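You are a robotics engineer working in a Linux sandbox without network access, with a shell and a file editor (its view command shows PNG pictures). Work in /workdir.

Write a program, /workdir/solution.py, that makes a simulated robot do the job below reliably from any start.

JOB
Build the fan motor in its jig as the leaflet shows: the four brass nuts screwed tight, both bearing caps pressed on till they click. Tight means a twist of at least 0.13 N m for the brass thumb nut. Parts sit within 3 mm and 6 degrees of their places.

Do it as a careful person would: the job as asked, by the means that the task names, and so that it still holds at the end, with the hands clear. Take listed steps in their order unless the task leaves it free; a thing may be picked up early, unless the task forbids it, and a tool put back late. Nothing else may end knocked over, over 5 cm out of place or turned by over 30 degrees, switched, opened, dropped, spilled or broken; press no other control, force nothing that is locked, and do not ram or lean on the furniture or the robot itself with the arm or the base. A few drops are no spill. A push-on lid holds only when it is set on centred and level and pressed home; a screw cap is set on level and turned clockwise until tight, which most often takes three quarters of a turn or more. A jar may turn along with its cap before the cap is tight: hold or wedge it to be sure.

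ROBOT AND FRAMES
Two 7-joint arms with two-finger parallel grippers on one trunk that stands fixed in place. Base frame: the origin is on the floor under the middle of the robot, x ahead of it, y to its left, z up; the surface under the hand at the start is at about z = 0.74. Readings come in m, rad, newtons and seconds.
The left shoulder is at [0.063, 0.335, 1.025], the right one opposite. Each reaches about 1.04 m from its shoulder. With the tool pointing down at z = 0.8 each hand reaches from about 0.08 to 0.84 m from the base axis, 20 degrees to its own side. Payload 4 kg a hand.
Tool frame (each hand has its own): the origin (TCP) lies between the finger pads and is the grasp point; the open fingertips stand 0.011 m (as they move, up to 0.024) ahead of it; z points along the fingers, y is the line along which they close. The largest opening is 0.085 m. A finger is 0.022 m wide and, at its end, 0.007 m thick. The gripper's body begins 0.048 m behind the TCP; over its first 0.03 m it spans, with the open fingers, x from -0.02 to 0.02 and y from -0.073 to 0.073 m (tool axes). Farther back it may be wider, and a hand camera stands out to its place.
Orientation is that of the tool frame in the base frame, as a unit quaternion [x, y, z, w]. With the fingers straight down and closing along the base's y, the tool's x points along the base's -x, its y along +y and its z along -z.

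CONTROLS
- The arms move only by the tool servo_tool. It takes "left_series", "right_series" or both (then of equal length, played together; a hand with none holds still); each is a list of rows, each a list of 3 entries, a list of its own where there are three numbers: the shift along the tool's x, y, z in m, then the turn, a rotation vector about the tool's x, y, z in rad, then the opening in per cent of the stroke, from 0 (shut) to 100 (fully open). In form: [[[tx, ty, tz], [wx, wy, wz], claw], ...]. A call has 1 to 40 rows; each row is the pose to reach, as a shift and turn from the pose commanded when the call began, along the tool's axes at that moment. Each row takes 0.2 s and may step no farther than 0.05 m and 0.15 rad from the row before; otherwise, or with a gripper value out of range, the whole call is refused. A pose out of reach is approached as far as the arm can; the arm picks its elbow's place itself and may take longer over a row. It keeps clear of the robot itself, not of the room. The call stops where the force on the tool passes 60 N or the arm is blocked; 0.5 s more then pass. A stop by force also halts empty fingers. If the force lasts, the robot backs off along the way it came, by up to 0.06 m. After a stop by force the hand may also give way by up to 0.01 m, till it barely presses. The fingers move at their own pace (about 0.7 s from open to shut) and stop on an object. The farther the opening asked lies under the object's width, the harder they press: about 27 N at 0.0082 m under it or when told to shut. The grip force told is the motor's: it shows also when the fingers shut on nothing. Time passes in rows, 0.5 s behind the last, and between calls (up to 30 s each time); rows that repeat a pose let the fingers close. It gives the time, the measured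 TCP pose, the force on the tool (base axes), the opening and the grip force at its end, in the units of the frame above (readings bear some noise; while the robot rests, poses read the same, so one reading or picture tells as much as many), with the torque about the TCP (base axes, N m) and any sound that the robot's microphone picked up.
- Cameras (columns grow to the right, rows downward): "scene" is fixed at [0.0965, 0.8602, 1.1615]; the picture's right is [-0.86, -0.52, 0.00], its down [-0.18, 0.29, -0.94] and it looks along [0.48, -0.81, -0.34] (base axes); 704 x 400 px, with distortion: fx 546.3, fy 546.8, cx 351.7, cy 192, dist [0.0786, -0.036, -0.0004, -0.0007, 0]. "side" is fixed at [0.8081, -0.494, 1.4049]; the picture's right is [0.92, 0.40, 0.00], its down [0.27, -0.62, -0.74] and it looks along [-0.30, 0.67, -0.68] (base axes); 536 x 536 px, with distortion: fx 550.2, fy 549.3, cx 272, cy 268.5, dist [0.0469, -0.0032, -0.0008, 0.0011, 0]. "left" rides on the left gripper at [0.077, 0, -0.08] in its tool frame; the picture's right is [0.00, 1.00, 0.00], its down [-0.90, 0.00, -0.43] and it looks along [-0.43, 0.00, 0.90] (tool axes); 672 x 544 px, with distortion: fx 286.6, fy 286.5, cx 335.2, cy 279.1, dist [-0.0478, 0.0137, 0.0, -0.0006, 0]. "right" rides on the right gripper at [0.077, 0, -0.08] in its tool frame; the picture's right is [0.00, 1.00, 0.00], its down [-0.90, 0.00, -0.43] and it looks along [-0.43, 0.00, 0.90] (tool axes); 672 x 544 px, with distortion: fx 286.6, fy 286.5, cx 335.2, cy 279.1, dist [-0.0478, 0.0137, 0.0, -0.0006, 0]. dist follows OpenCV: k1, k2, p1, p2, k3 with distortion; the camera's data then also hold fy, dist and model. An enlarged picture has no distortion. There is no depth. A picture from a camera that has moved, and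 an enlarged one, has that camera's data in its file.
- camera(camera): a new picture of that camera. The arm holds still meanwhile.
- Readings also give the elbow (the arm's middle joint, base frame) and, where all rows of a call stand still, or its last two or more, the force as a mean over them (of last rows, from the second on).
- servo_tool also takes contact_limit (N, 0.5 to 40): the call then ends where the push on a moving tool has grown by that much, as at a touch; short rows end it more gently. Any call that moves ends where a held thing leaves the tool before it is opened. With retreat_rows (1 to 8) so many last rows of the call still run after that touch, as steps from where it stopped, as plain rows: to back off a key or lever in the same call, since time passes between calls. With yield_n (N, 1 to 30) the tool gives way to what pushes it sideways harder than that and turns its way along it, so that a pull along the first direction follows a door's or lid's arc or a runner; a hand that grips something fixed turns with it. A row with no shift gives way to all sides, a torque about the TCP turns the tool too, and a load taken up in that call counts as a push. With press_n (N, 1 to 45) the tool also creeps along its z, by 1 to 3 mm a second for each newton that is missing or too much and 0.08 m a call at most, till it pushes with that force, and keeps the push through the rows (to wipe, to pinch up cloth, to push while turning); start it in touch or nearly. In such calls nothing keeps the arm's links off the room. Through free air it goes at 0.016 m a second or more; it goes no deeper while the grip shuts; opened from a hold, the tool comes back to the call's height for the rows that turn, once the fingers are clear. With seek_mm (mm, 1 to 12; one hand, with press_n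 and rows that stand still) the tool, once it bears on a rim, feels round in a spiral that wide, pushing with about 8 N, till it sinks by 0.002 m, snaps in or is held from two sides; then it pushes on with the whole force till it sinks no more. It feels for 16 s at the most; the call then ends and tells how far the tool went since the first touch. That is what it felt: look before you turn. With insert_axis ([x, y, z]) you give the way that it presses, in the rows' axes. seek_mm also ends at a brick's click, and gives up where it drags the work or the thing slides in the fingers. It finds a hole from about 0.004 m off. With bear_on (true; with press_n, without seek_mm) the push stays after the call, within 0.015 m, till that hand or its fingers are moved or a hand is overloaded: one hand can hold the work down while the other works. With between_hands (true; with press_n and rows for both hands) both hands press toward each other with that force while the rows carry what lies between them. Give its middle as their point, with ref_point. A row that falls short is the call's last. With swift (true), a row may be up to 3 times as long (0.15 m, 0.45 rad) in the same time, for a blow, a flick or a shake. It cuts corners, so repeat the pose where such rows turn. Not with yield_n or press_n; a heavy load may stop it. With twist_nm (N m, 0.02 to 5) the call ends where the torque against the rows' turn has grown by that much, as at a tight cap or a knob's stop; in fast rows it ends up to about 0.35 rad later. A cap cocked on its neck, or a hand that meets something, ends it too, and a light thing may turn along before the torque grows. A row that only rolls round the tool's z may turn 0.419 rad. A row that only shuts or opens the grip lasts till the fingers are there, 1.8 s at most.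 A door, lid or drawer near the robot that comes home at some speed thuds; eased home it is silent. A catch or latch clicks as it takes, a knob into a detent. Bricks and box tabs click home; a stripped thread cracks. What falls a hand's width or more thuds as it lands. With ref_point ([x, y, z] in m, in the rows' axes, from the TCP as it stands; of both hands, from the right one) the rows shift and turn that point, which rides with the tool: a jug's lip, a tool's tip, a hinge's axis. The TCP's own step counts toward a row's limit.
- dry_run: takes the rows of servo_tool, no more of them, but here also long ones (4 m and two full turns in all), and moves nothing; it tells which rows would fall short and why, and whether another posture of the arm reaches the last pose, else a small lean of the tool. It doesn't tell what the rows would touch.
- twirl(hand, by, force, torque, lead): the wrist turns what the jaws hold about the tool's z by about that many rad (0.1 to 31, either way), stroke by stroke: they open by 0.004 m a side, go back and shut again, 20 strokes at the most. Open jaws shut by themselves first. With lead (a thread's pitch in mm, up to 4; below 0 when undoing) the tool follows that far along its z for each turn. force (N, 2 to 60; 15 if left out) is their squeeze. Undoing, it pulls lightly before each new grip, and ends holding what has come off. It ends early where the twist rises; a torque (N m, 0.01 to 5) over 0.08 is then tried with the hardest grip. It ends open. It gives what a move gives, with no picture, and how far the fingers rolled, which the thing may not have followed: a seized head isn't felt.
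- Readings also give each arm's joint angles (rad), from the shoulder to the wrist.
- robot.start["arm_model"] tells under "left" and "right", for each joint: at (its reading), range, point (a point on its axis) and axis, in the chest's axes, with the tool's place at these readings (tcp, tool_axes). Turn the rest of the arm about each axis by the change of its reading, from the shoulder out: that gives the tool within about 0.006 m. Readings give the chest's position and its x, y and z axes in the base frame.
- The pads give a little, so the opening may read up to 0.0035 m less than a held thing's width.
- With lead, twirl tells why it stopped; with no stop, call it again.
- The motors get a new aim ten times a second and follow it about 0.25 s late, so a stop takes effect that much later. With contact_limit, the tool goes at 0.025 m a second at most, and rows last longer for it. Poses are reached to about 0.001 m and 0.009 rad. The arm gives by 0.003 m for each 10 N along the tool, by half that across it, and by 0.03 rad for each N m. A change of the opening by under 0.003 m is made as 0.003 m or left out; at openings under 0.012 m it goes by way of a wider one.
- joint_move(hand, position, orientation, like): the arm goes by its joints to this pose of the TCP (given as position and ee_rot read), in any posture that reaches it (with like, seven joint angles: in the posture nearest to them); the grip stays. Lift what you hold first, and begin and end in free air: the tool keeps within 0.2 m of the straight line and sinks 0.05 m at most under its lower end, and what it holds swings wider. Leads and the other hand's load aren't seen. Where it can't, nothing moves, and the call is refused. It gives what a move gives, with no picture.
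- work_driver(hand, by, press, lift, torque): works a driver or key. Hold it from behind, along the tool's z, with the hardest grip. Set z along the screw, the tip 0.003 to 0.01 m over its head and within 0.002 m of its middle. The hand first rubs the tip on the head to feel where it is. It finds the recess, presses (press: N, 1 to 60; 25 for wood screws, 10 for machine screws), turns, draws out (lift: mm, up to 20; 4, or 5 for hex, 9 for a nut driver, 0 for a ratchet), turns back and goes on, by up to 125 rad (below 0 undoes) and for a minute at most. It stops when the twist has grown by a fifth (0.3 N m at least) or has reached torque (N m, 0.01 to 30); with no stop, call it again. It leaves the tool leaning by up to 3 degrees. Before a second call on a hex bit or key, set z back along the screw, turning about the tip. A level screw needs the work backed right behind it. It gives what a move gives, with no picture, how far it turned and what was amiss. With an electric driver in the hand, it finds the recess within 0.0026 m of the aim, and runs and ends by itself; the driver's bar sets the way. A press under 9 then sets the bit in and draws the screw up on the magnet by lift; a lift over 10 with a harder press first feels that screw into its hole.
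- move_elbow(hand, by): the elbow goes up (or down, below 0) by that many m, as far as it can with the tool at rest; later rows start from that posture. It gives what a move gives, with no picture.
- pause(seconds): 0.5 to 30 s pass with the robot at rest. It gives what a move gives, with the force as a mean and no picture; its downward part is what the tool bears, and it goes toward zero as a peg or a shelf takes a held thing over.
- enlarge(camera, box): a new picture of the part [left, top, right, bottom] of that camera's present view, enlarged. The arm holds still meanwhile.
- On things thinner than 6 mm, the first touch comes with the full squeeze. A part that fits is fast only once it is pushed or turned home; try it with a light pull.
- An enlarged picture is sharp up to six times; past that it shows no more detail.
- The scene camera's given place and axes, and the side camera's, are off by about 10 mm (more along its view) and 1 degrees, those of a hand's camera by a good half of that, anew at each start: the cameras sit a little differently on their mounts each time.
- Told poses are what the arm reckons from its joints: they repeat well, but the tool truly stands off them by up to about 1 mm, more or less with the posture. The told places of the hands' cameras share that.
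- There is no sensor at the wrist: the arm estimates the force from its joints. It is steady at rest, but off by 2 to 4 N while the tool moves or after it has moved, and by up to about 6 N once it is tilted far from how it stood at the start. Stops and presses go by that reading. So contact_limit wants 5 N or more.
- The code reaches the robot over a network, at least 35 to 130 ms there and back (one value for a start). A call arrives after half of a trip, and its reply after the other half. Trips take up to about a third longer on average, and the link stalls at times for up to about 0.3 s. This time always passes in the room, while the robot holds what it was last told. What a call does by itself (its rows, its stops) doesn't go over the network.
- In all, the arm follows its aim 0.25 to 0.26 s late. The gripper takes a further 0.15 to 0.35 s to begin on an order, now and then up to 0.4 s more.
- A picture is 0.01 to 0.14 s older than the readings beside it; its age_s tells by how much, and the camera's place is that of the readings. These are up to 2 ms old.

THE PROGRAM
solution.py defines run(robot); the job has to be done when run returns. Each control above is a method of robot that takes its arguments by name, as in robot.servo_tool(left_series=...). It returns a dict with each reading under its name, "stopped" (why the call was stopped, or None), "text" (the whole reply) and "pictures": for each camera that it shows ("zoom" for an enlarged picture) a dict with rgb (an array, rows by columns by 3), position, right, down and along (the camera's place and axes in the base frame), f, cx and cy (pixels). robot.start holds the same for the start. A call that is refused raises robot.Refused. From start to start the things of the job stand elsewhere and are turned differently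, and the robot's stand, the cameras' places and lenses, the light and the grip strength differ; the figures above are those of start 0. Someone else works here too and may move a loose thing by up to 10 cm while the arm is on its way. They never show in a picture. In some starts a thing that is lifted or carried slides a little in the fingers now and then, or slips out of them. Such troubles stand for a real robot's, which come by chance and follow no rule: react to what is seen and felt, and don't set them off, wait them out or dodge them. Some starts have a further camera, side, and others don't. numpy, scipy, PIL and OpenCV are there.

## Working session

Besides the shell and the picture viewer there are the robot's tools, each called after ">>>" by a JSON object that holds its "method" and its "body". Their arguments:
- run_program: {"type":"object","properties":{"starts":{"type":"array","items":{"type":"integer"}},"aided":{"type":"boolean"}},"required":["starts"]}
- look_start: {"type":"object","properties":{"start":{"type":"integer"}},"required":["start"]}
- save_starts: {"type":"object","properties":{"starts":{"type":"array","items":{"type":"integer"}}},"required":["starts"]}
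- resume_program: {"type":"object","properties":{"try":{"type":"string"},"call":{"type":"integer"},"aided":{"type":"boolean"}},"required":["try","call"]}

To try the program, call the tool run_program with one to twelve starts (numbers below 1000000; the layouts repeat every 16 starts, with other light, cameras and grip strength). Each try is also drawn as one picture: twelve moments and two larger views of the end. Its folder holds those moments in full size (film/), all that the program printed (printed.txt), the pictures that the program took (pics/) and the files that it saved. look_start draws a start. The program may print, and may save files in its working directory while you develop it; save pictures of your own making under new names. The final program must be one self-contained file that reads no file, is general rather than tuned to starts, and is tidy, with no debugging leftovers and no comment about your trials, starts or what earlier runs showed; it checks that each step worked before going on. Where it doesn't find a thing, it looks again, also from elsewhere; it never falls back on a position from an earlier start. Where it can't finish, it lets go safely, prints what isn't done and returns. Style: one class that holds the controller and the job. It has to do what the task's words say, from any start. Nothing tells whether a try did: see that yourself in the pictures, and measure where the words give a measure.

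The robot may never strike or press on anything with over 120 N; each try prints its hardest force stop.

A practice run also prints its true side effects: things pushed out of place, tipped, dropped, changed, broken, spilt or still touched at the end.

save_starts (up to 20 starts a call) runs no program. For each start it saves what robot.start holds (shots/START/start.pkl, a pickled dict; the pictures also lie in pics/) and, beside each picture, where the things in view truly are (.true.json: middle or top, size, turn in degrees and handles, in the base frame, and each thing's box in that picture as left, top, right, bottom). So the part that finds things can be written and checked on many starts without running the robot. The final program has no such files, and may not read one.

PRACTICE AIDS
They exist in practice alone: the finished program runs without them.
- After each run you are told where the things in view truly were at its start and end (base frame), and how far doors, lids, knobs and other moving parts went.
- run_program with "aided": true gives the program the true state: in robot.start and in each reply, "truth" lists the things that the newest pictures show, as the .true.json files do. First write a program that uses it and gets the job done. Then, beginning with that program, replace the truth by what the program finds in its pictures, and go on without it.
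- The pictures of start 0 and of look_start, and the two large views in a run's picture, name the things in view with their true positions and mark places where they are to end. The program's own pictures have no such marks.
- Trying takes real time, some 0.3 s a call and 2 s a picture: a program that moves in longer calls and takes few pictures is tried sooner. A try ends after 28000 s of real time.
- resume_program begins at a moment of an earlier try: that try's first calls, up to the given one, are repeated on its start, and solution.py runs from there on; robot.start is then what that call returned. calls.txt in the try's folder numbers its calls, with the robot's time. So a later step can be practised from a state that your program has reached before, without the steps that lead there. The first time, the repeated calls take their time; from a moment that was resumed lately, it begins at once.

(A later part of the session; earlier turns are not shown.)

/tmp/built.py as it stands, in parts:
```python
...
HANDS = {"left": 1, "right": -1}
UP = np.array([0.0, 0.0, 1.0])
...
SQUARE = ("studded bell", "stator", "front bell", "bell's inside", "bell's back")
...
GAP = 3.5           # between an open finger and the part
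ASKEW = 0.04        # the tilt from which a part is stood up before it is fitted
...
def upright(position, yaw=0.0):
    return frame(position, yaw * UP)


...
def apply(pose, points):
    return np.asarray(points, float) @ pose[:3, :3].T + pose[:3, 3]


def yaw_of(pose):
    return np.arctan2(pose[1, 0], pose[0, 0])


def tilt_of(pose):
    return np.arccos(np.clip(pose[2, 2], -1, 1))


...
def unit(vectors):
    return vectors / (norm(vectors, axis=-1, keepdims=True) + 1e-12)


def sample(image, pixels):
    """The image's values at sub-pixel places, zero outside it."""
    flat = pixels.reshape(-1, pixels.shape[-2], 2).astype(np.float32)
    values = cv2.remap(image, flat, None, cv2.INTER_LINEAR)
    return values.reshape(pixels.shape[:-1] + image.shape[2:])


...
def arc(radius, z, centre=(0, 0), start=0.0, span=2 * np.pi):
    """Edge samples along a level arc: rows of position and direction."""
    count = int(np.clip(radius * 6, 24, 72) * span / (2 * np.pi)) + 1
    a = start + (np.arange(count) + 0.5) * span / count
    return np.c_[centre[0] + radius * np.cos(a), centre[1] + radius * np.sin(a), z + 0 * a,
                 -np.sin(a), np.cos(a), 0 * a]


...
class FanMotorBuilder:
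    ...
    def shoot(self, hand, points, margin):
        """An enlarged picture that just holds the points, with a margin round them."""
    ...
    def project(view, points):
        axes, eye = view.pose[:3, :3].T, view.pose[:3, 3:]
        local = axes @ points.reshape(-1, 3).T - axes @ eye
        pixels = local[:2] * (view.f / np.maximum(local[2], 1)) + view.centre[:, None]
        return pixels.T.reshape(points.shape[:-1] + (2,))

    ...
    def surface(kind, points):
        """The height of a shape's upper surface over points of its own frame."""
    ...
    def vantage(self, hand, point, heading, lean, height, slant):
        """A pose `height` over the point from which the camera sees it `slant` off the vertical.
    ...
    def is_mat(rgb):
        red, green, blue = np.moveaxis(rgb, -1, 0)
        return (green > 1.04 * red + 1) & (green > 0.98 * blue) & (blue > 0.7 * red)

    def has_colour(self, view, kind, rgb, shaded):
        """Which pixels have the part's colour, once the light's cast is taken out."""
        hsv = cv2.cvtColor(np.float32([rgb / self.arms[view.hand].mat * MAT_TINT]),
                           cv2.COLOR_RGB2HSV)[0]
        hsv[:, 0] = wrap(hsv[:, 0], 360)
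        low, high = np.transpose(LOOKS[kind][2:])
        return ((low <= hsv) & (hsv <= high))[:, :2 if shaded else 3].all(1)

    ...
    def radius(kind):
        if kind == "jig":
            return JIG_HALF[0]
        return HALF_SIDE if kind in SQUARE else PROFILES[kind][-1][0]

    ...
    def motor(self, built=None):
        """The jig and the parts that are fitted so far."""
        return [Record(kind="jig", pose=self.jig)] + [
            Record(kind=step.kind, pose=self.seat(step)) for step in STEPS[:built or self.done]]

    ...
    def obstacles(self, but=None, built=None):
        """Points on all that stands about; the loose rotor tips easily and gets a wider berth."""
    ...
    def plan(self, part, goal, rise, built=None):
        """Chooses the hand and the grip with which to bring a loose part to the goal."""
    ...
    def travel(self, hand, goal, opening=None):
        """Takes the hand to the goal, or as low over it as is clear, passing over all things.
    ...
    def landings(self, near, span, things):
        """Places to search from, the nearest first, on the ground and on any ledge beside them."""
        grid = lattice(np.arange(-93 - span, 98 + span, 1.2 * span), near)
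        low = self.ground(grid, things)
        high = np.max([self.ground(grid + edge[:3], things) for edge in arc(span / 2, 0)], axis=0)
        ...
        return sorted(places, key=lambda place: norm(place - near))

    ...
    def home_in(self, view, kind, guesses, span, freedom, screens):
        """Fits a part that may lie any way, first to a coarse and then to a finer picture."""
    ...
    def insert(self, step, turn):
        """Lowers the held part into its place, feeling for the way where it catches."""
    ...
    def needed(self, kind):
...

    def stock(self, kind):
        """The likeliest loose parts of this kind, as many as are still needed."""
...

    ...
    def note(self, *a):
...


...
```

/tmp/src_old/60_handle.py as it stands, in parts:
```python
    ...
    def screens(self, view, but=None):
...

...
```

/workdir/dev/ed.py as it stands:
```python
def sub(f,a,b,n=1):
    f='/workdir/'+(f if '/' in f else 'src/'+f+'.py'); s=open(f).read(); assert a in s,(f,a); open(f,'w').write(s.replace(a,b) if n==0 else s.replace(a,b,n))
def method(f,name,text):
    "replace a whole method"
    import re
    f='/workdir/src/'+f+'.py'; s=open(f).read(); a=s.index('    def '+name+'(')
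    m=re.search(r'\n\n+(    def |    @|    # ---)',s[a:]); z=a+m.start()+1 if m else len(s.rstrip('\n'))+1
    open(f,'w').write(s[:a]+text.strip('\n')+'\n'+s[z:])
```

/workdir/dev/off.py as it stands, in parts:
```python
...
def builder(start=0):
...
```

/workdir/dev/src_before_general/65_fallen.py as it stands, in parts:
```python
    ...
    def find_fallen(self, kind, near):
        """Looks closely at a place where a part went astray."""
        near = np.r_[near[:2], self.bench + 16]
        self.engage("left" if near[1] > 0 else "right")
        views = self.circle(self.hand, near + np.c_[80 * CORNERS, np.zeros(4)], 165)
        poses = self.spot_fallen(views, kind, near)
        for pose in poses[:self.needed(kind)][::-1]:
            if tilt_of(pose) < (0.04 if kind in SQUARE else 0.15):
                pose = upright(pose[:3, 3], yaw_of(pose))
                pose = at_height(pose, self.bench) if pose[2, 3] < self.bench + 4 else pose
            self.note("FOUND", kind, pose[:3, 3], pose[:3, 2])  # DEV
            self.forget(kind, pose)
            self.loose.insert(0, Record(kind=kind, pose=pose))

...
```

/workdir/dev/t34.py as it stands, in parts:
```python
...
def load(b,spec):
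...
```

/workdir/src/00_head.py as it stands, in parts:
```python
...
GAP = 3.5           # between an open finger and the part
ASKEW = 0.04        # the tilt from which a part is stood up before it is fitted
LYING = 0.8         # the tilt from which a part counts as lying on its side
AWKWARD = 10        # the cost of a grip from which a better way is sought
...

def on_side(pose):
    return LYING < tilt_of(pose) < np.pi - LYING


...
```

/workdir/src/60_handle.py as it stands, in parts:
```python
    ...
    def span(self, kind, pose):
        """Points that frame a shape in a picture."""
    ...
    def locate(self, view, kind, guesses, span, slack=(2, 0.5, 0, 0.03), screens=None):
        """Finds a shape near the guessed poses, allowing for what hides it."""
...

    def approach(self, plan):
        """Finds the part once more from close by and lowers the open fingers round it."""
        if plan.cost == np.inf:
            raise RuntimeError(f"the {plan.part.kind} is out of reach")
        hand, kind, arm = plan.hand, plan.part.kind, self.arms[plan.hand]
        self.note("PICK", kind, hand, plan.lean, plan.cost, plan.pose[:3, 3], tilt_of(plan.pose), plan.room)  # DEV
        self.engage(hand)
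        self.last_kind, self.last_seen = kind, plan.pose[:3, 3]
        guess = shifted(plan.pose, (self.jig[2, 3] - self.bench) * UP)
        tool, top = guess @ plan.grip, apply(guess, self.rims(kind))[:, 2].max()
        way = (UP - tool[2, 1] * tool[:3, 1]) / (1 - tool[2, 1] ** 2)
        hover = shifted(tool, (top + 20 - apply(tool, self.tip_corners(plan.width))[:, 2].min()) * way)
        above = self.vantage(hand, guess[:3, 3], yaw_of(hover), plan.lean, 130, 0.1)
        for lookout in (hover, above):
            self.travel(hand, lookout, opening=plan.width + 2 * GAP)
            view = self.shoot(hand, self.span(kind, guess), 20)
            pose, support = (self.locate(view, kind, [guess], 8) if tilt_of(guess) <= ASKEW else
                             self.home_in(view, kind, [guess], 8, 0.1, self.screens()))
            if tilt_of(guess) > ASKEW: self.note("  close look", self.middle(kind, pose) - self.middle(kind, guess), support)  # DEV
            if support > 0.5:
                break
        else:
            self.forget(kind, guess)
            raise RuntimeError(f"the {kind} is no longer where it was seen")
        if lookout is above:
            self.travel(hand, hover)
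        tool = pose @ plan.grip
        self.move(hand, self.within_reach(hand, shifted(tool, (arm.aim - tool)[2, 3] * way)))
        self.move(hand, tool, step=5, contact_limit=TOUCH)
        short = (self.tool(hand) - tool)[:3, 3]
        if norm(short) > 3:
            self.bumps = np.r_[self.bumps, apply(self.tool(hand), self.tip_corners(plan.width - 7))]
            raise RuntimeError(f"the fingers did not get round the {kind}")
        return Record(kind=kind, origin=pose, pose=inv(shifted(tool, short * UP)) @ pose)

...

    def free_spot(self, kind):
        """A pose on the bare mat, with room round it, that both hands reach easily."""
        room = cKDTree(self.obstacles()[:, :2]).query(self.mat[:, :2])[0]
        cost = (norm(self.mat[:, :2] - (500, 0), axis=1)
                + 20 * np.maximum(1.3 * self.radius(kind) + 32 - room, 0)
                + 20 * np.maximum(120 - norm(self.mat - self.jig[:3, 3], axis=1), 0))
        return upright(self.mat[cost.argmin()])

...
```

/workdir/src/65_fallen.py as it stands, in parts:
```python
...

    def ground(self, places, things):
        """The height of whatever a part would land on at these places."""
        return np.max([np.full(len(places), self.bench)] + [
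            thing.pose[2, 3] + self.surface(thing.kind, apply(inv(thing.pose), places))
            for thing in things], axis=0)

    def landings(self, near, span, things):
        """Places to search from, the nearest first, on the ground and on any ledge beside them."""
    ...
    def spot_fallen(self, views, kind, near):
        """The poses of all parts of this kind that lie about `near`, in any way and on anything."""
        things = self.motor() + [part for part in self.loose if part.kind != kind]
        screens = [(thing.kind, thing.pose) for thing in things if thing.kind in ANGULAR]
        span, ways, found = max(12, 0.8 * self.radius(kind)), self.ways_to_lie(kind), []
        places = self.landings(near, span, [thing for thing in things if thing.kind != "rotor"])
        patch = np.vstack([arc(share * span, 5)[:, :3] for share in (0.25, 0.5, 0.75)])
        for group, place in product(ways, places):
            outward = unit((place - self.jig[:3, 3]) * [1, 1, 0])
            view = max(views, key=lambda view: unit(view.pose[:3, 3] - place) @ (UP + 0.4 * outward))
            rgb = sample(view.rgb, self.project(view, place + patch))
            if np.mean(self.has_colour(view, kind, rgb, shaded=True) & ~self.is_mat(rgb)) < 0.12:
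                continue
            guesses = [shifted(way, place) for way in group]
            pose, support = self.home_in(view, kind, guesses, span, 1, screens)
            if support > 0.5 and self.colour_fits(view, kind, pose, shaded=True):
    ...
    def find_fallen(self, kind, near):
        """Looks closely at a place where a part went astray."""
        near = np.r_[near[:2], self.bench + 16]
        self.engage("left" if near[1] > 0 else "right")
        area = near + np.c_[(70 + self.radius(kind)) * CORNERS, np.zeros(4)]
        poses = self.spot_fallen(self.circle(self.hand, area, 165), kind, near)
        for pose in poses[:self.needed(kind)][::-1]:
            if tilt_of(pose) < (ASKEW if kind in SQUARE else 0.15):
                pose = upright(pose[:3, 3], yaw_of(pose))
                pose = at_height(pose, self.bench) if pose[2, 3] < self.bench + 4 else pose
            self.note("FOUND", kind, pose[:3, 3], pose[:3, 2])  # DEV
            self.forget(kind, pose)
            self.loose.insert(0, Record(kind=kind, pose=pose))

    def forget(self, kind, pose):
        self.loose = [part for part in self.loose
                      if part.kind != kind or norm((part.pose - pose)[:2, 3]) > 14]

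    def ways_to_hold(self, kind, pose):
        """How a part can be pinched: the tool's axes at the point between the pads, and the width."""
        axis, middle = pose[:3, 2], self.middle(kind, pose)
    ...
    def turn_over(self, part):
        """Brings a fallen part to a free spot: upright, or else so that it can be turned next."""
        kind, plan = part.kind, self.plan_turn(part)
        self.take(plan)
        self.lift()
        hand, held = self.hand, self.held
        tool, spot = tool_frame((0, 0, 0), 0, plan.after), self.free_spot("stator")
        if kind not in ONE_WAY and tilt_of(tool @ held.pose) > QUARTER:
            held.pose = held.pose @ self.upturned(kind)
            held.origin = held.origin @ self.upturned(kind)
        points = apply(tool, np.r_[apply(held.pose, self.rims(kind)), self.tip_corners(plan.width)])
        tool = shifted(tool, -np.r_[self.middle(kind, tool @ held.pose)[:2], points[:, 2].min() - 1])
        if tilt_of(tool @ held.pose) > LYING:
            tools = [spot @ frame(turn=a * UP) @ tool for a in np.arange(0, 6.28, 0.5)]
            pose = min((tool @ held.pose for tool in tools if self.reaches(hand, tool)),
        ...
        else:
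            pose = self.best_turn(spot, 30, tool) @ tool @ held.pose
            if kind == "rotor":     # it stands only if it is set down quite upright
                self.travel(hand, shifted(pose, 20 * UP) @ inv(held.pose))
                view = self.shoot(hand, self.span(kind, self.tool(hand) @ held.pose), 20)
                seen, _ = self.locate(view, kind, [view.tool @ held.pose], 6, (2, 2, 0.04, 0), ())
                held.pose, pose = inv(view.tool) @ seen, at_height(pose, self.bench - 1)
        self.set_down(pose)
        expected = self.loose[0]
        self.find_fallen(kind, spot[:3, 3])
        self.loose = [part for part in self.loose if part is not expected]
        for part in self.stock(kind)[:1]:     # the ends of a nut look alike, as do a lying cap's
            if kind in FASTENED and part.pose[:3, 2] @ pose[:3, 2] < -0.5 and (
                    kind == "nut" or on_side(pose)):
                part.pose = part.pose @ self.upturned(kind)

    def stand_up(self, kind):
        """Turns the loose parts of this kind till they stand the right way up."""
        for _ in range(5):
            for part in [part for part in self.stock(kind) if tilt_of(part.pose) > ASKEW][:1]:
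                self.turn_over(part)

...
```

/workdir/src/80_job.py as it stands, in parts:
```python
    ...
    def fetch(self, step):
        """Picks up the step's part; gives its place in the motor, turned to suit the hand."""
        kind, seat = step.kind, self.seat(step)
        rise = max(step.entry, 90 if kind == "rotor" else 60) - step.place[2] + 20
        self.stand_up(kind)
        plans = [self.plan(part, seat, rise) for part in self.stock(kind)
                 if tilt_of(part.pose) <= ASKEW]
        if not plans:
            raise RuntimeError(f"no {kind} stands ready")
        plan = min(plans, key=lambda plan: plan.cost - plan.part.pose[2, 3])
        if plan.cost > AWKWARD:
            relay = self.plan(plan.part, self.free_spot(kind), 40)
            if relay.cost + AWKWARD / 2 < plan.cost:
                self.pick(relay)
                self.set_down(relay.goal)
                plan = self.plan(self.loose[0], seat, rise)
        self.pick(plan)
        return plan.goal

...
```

View /workdir/dev/a.png

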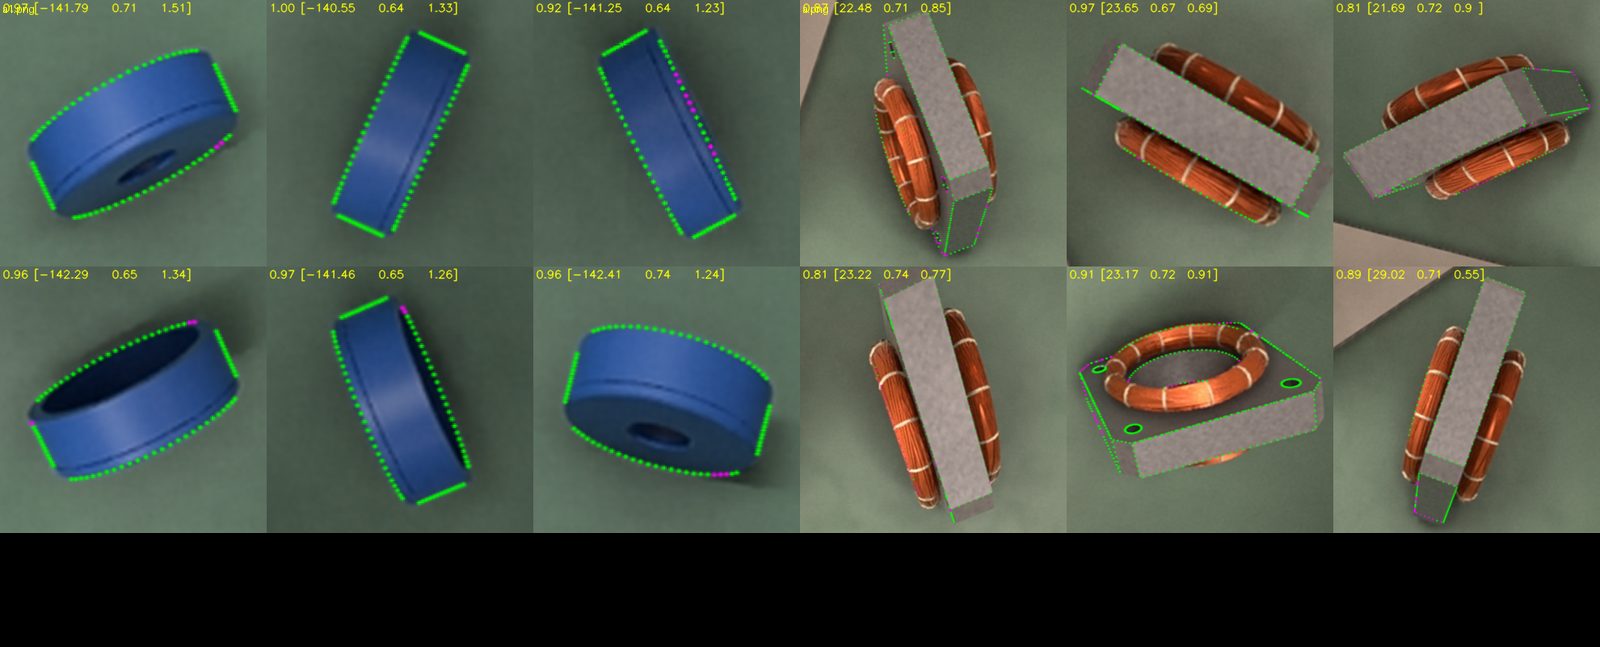

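```bash
cd /workdir; python3 - <<'E'
import sys,re; sys.path.insert(0,'dev')
from ed import *
method('65_fallen','forget','''
    def forget(self, kind, pose):
        middle = self.middle(kind, pose)
        self.loose = [part for part in self.loose
                      if part.kind != kind or norm(self.middle(kind, part.pose) - middle) > 14]
''')
method('65_fallen','ground','''
    def ground(self, places, things):
        """The height of whatever a part would land on at these places."""
        return np.max([np.full(len(places), self.bench)] + [
            thing.pose[2, 3] + self.surface(thing.kind, apply(inv(thing.pose), places))
            for thing in things if thing.kind != "rotor" and not askew(thing.pose)], axis=0)
''')
sub('65_fallen','''        places = self.landings(near, span, [thing for thing in things if thing.kind != "rotor"])
''','')
sub('65_fallen','product(ways, places)','product(ways, self.landings(near, span, things))')
sub('65_fallen','''        for pose in poses[:self.needed(kind)][::-1]:
''','''        self.loose = [part for part in self.loose if not (
            part.kind == kind and askew(part.pose) and norm(part.pose[:3, 3] - near) < 110)]
        for pose in poses[:self.needed(kind)][::-1]:
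''')
sub('65_fallen','''        expected = self.loose[0]
''','')
sub('65_fallen','''        self.loose = [part for part in self.loose if part is not expected]
''','')
sub('65_fallen','tilt_of(part.pose) > ASKEW','askew(part.pose)')
sub('65_fallen','(ASKEW if kind in SQUARE else 0.15)','(0.04 if kind in SQUARE else 0.15)')
sub('80_job','''                 if tilt_of(part.pose) <= ASKEW]''','''                 if not askew(part.pose)]''')
sub('80_job','''self.stock(kind)
                 if not askew''','''self.stock(kind) if not askew''')
sub('00_head','''ASKEW = 0.04        # the tilt from which a part is stood up before it is fitted
''','')
sub('00_head','''def on_side(''','''def askew(pose):
    return tilt_of(pose) >= 0.04


def on_side(''')
s=open('src/60_handle.py').read(); a=s.index('        above = self.vantage(hand, guess'); z=s.index('        tool = pose @ plan.grip\n')
s=s[:a]+'        pose = self.look_again(plan, guess, hover)\n'+s[z:]
s=s.replace('''    def approach(self''','''    def look_again(self, plan, guess, hover):
        """Brings the open fingers over a part and finds it once more from close by."""
        hand, kind = plan.hand, plan.part.kind
        above = self.vantage(hand, guess[:3, 3], yaw_of(hover), plan.lean, 130, 0.1)
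        for lookout in (hover, above):
            self.travel(hand, lookout, opening=plan.width + 2 * GAP)
            view = self.shoot(hand, self.span(kind, guess), 20)
            if askew(guess):    # it has only just been seen from all round
                pose, support = self.home_in(view, kind, [guess], 8, 0.1, self.screens())
                self.note("  close look", self.middle(kind, pose) - self.middle(kind, guess), support)  # DEV
                return pose if support > 0.6 else guess
            pose, support = self.locate(view, kind, [guess], 8)
            if support > 0.5:
                if lookout is above:
                    self.travel(hand, hover)
                return pose
        self.forget(kind, guess)
        raise RuntimeError(f"the {kind} is no longer where it was seen")

    def approach(self''').replace('"""Finds the part once more from close by and lowers the open fingers round it."""','"""Lowers the open fingers round a part; gives how it then stands between them."""')
open('src/60_handle.py','w').write(s)
method('60_handle','free_spot','''
    def free_spot(self, kind, hands=HANDS):
        """A pose on the bare mat, with room round it, that these hands reach easily."""
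        places = self.mat[:, :2]
        room = cKDTree(self.obstacles()[:, :2]).query(places)[0]
        far = np.max([norm(places - self.arms[hand].shoulder[:2], axis=1) for hand in hands], 0)
        cost = (norm(places - (500, 0), axis=1) + 4 * np.maximum(far - 640, 0)
                + 20 * np.maximum(1.3 * self.radius(kind) + 32 - room, 0)
                + 20 * np.maximum(120 - norm(places - self.jig[:2, 3], axis=1), 0))
        return upright(self.mat[cost.argmin()])
''')
sub('65_fallen','self.free_spot("stator")','self.free_spot("stator", [self.hand])',0)
E
sed -i 's/out\[:7\]/out[:int(sys.argv[5]) if len(sys.argv)>5 else 7]/' dev/t36.py; python3 dev/t36.py 329:325:033 -22 116 5 12 | grep g0; python3 dev/t34.py 329:325:033 329:298:033; python3 - <<'E'
import sys; sys.path.insert(0,'dev')
from t34 import *
b=builder(0); views,kind,near,ts=load(b,'320:355:033'); T=b.jig[:3,3]+(230,-173,38); span=30.4
patch=np.vstack([arc(s*span,5)[:,:3] for s in (.25,.5,.75)])
for place in b.landings(near,span,b.motor()):
    if abs((place-T)[:2]).max()<span:
        outward=unit((place-b.jig[:3,3])*[1,1,0]); view=max(views,key=lambda v:unit(v.pose[:3,3]-place)@(UP+.4*outward))
        rgb=sample(view.rgb,b.project(view,place+patch)); print((place-T).round(),np.mean(b.has_colour(view,kind,rgb,True)&~b.is_mat(rgb)))
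E
grep "#355" runs/033_start320/log.txt | cut -c1-150
```

```text
g0 [ 2. -6. -5.] mat 0.60 | [-1. -3. -0.] 18° 0.91 col [113.33   0.05   1.79] | [-0. -2.  2.] 10° 0.72 rests True
g0 [ 2.  8. -5.] mat 0.79 | [-1. -3. -0.] 18° 0.91 col [113.33   0.05   1.79] | [-0. -2.  2.] 10° 0.72 rests True
g0 [-12.  -6.  -5.] mat 0.85 | [-1. -3. -0.] 18° 0.91 col [113.33   0.05   1.79] | [-0. -2.  2.] 10° 0.72 rests True
g0 [-12.   8.  -5.] mat 0.94 | [-1. -3. -0.] 18° 0.91 col [113.13   0.05   1.79] | [-0. -2.  2.] 10° 0.72 rests True
329:325:033 spacer {(-22, 116, 5, 180)} | -22,114,8 11° 0.73; -22,116,6 74° 0.55; -116,2,9 66° 0.50; -117,2,8 96° 0.49 | n=1 29s
329:298:033 blue cap {(-47, 163, 15, 90)} | -47,162,15 90° 0.82; -48,162,19 111° 0.53; -48,162,15 77° 0.53; -48,162,19 68° 0.52 | n=1 10s
[-14. -13. -38.] 0.22395833333333334
[-14.  23. -38.] 0.23958333333333334
[ 23. -13. -38.] 0.22916666666666666
[ 23.  23. -38.] 0.22395833333333334
761#355 TRUE stator [([230.0, -173.0, 38.0], 90)] near [195.0, -172.0]
761#355 LOST stator
761#355 END
```

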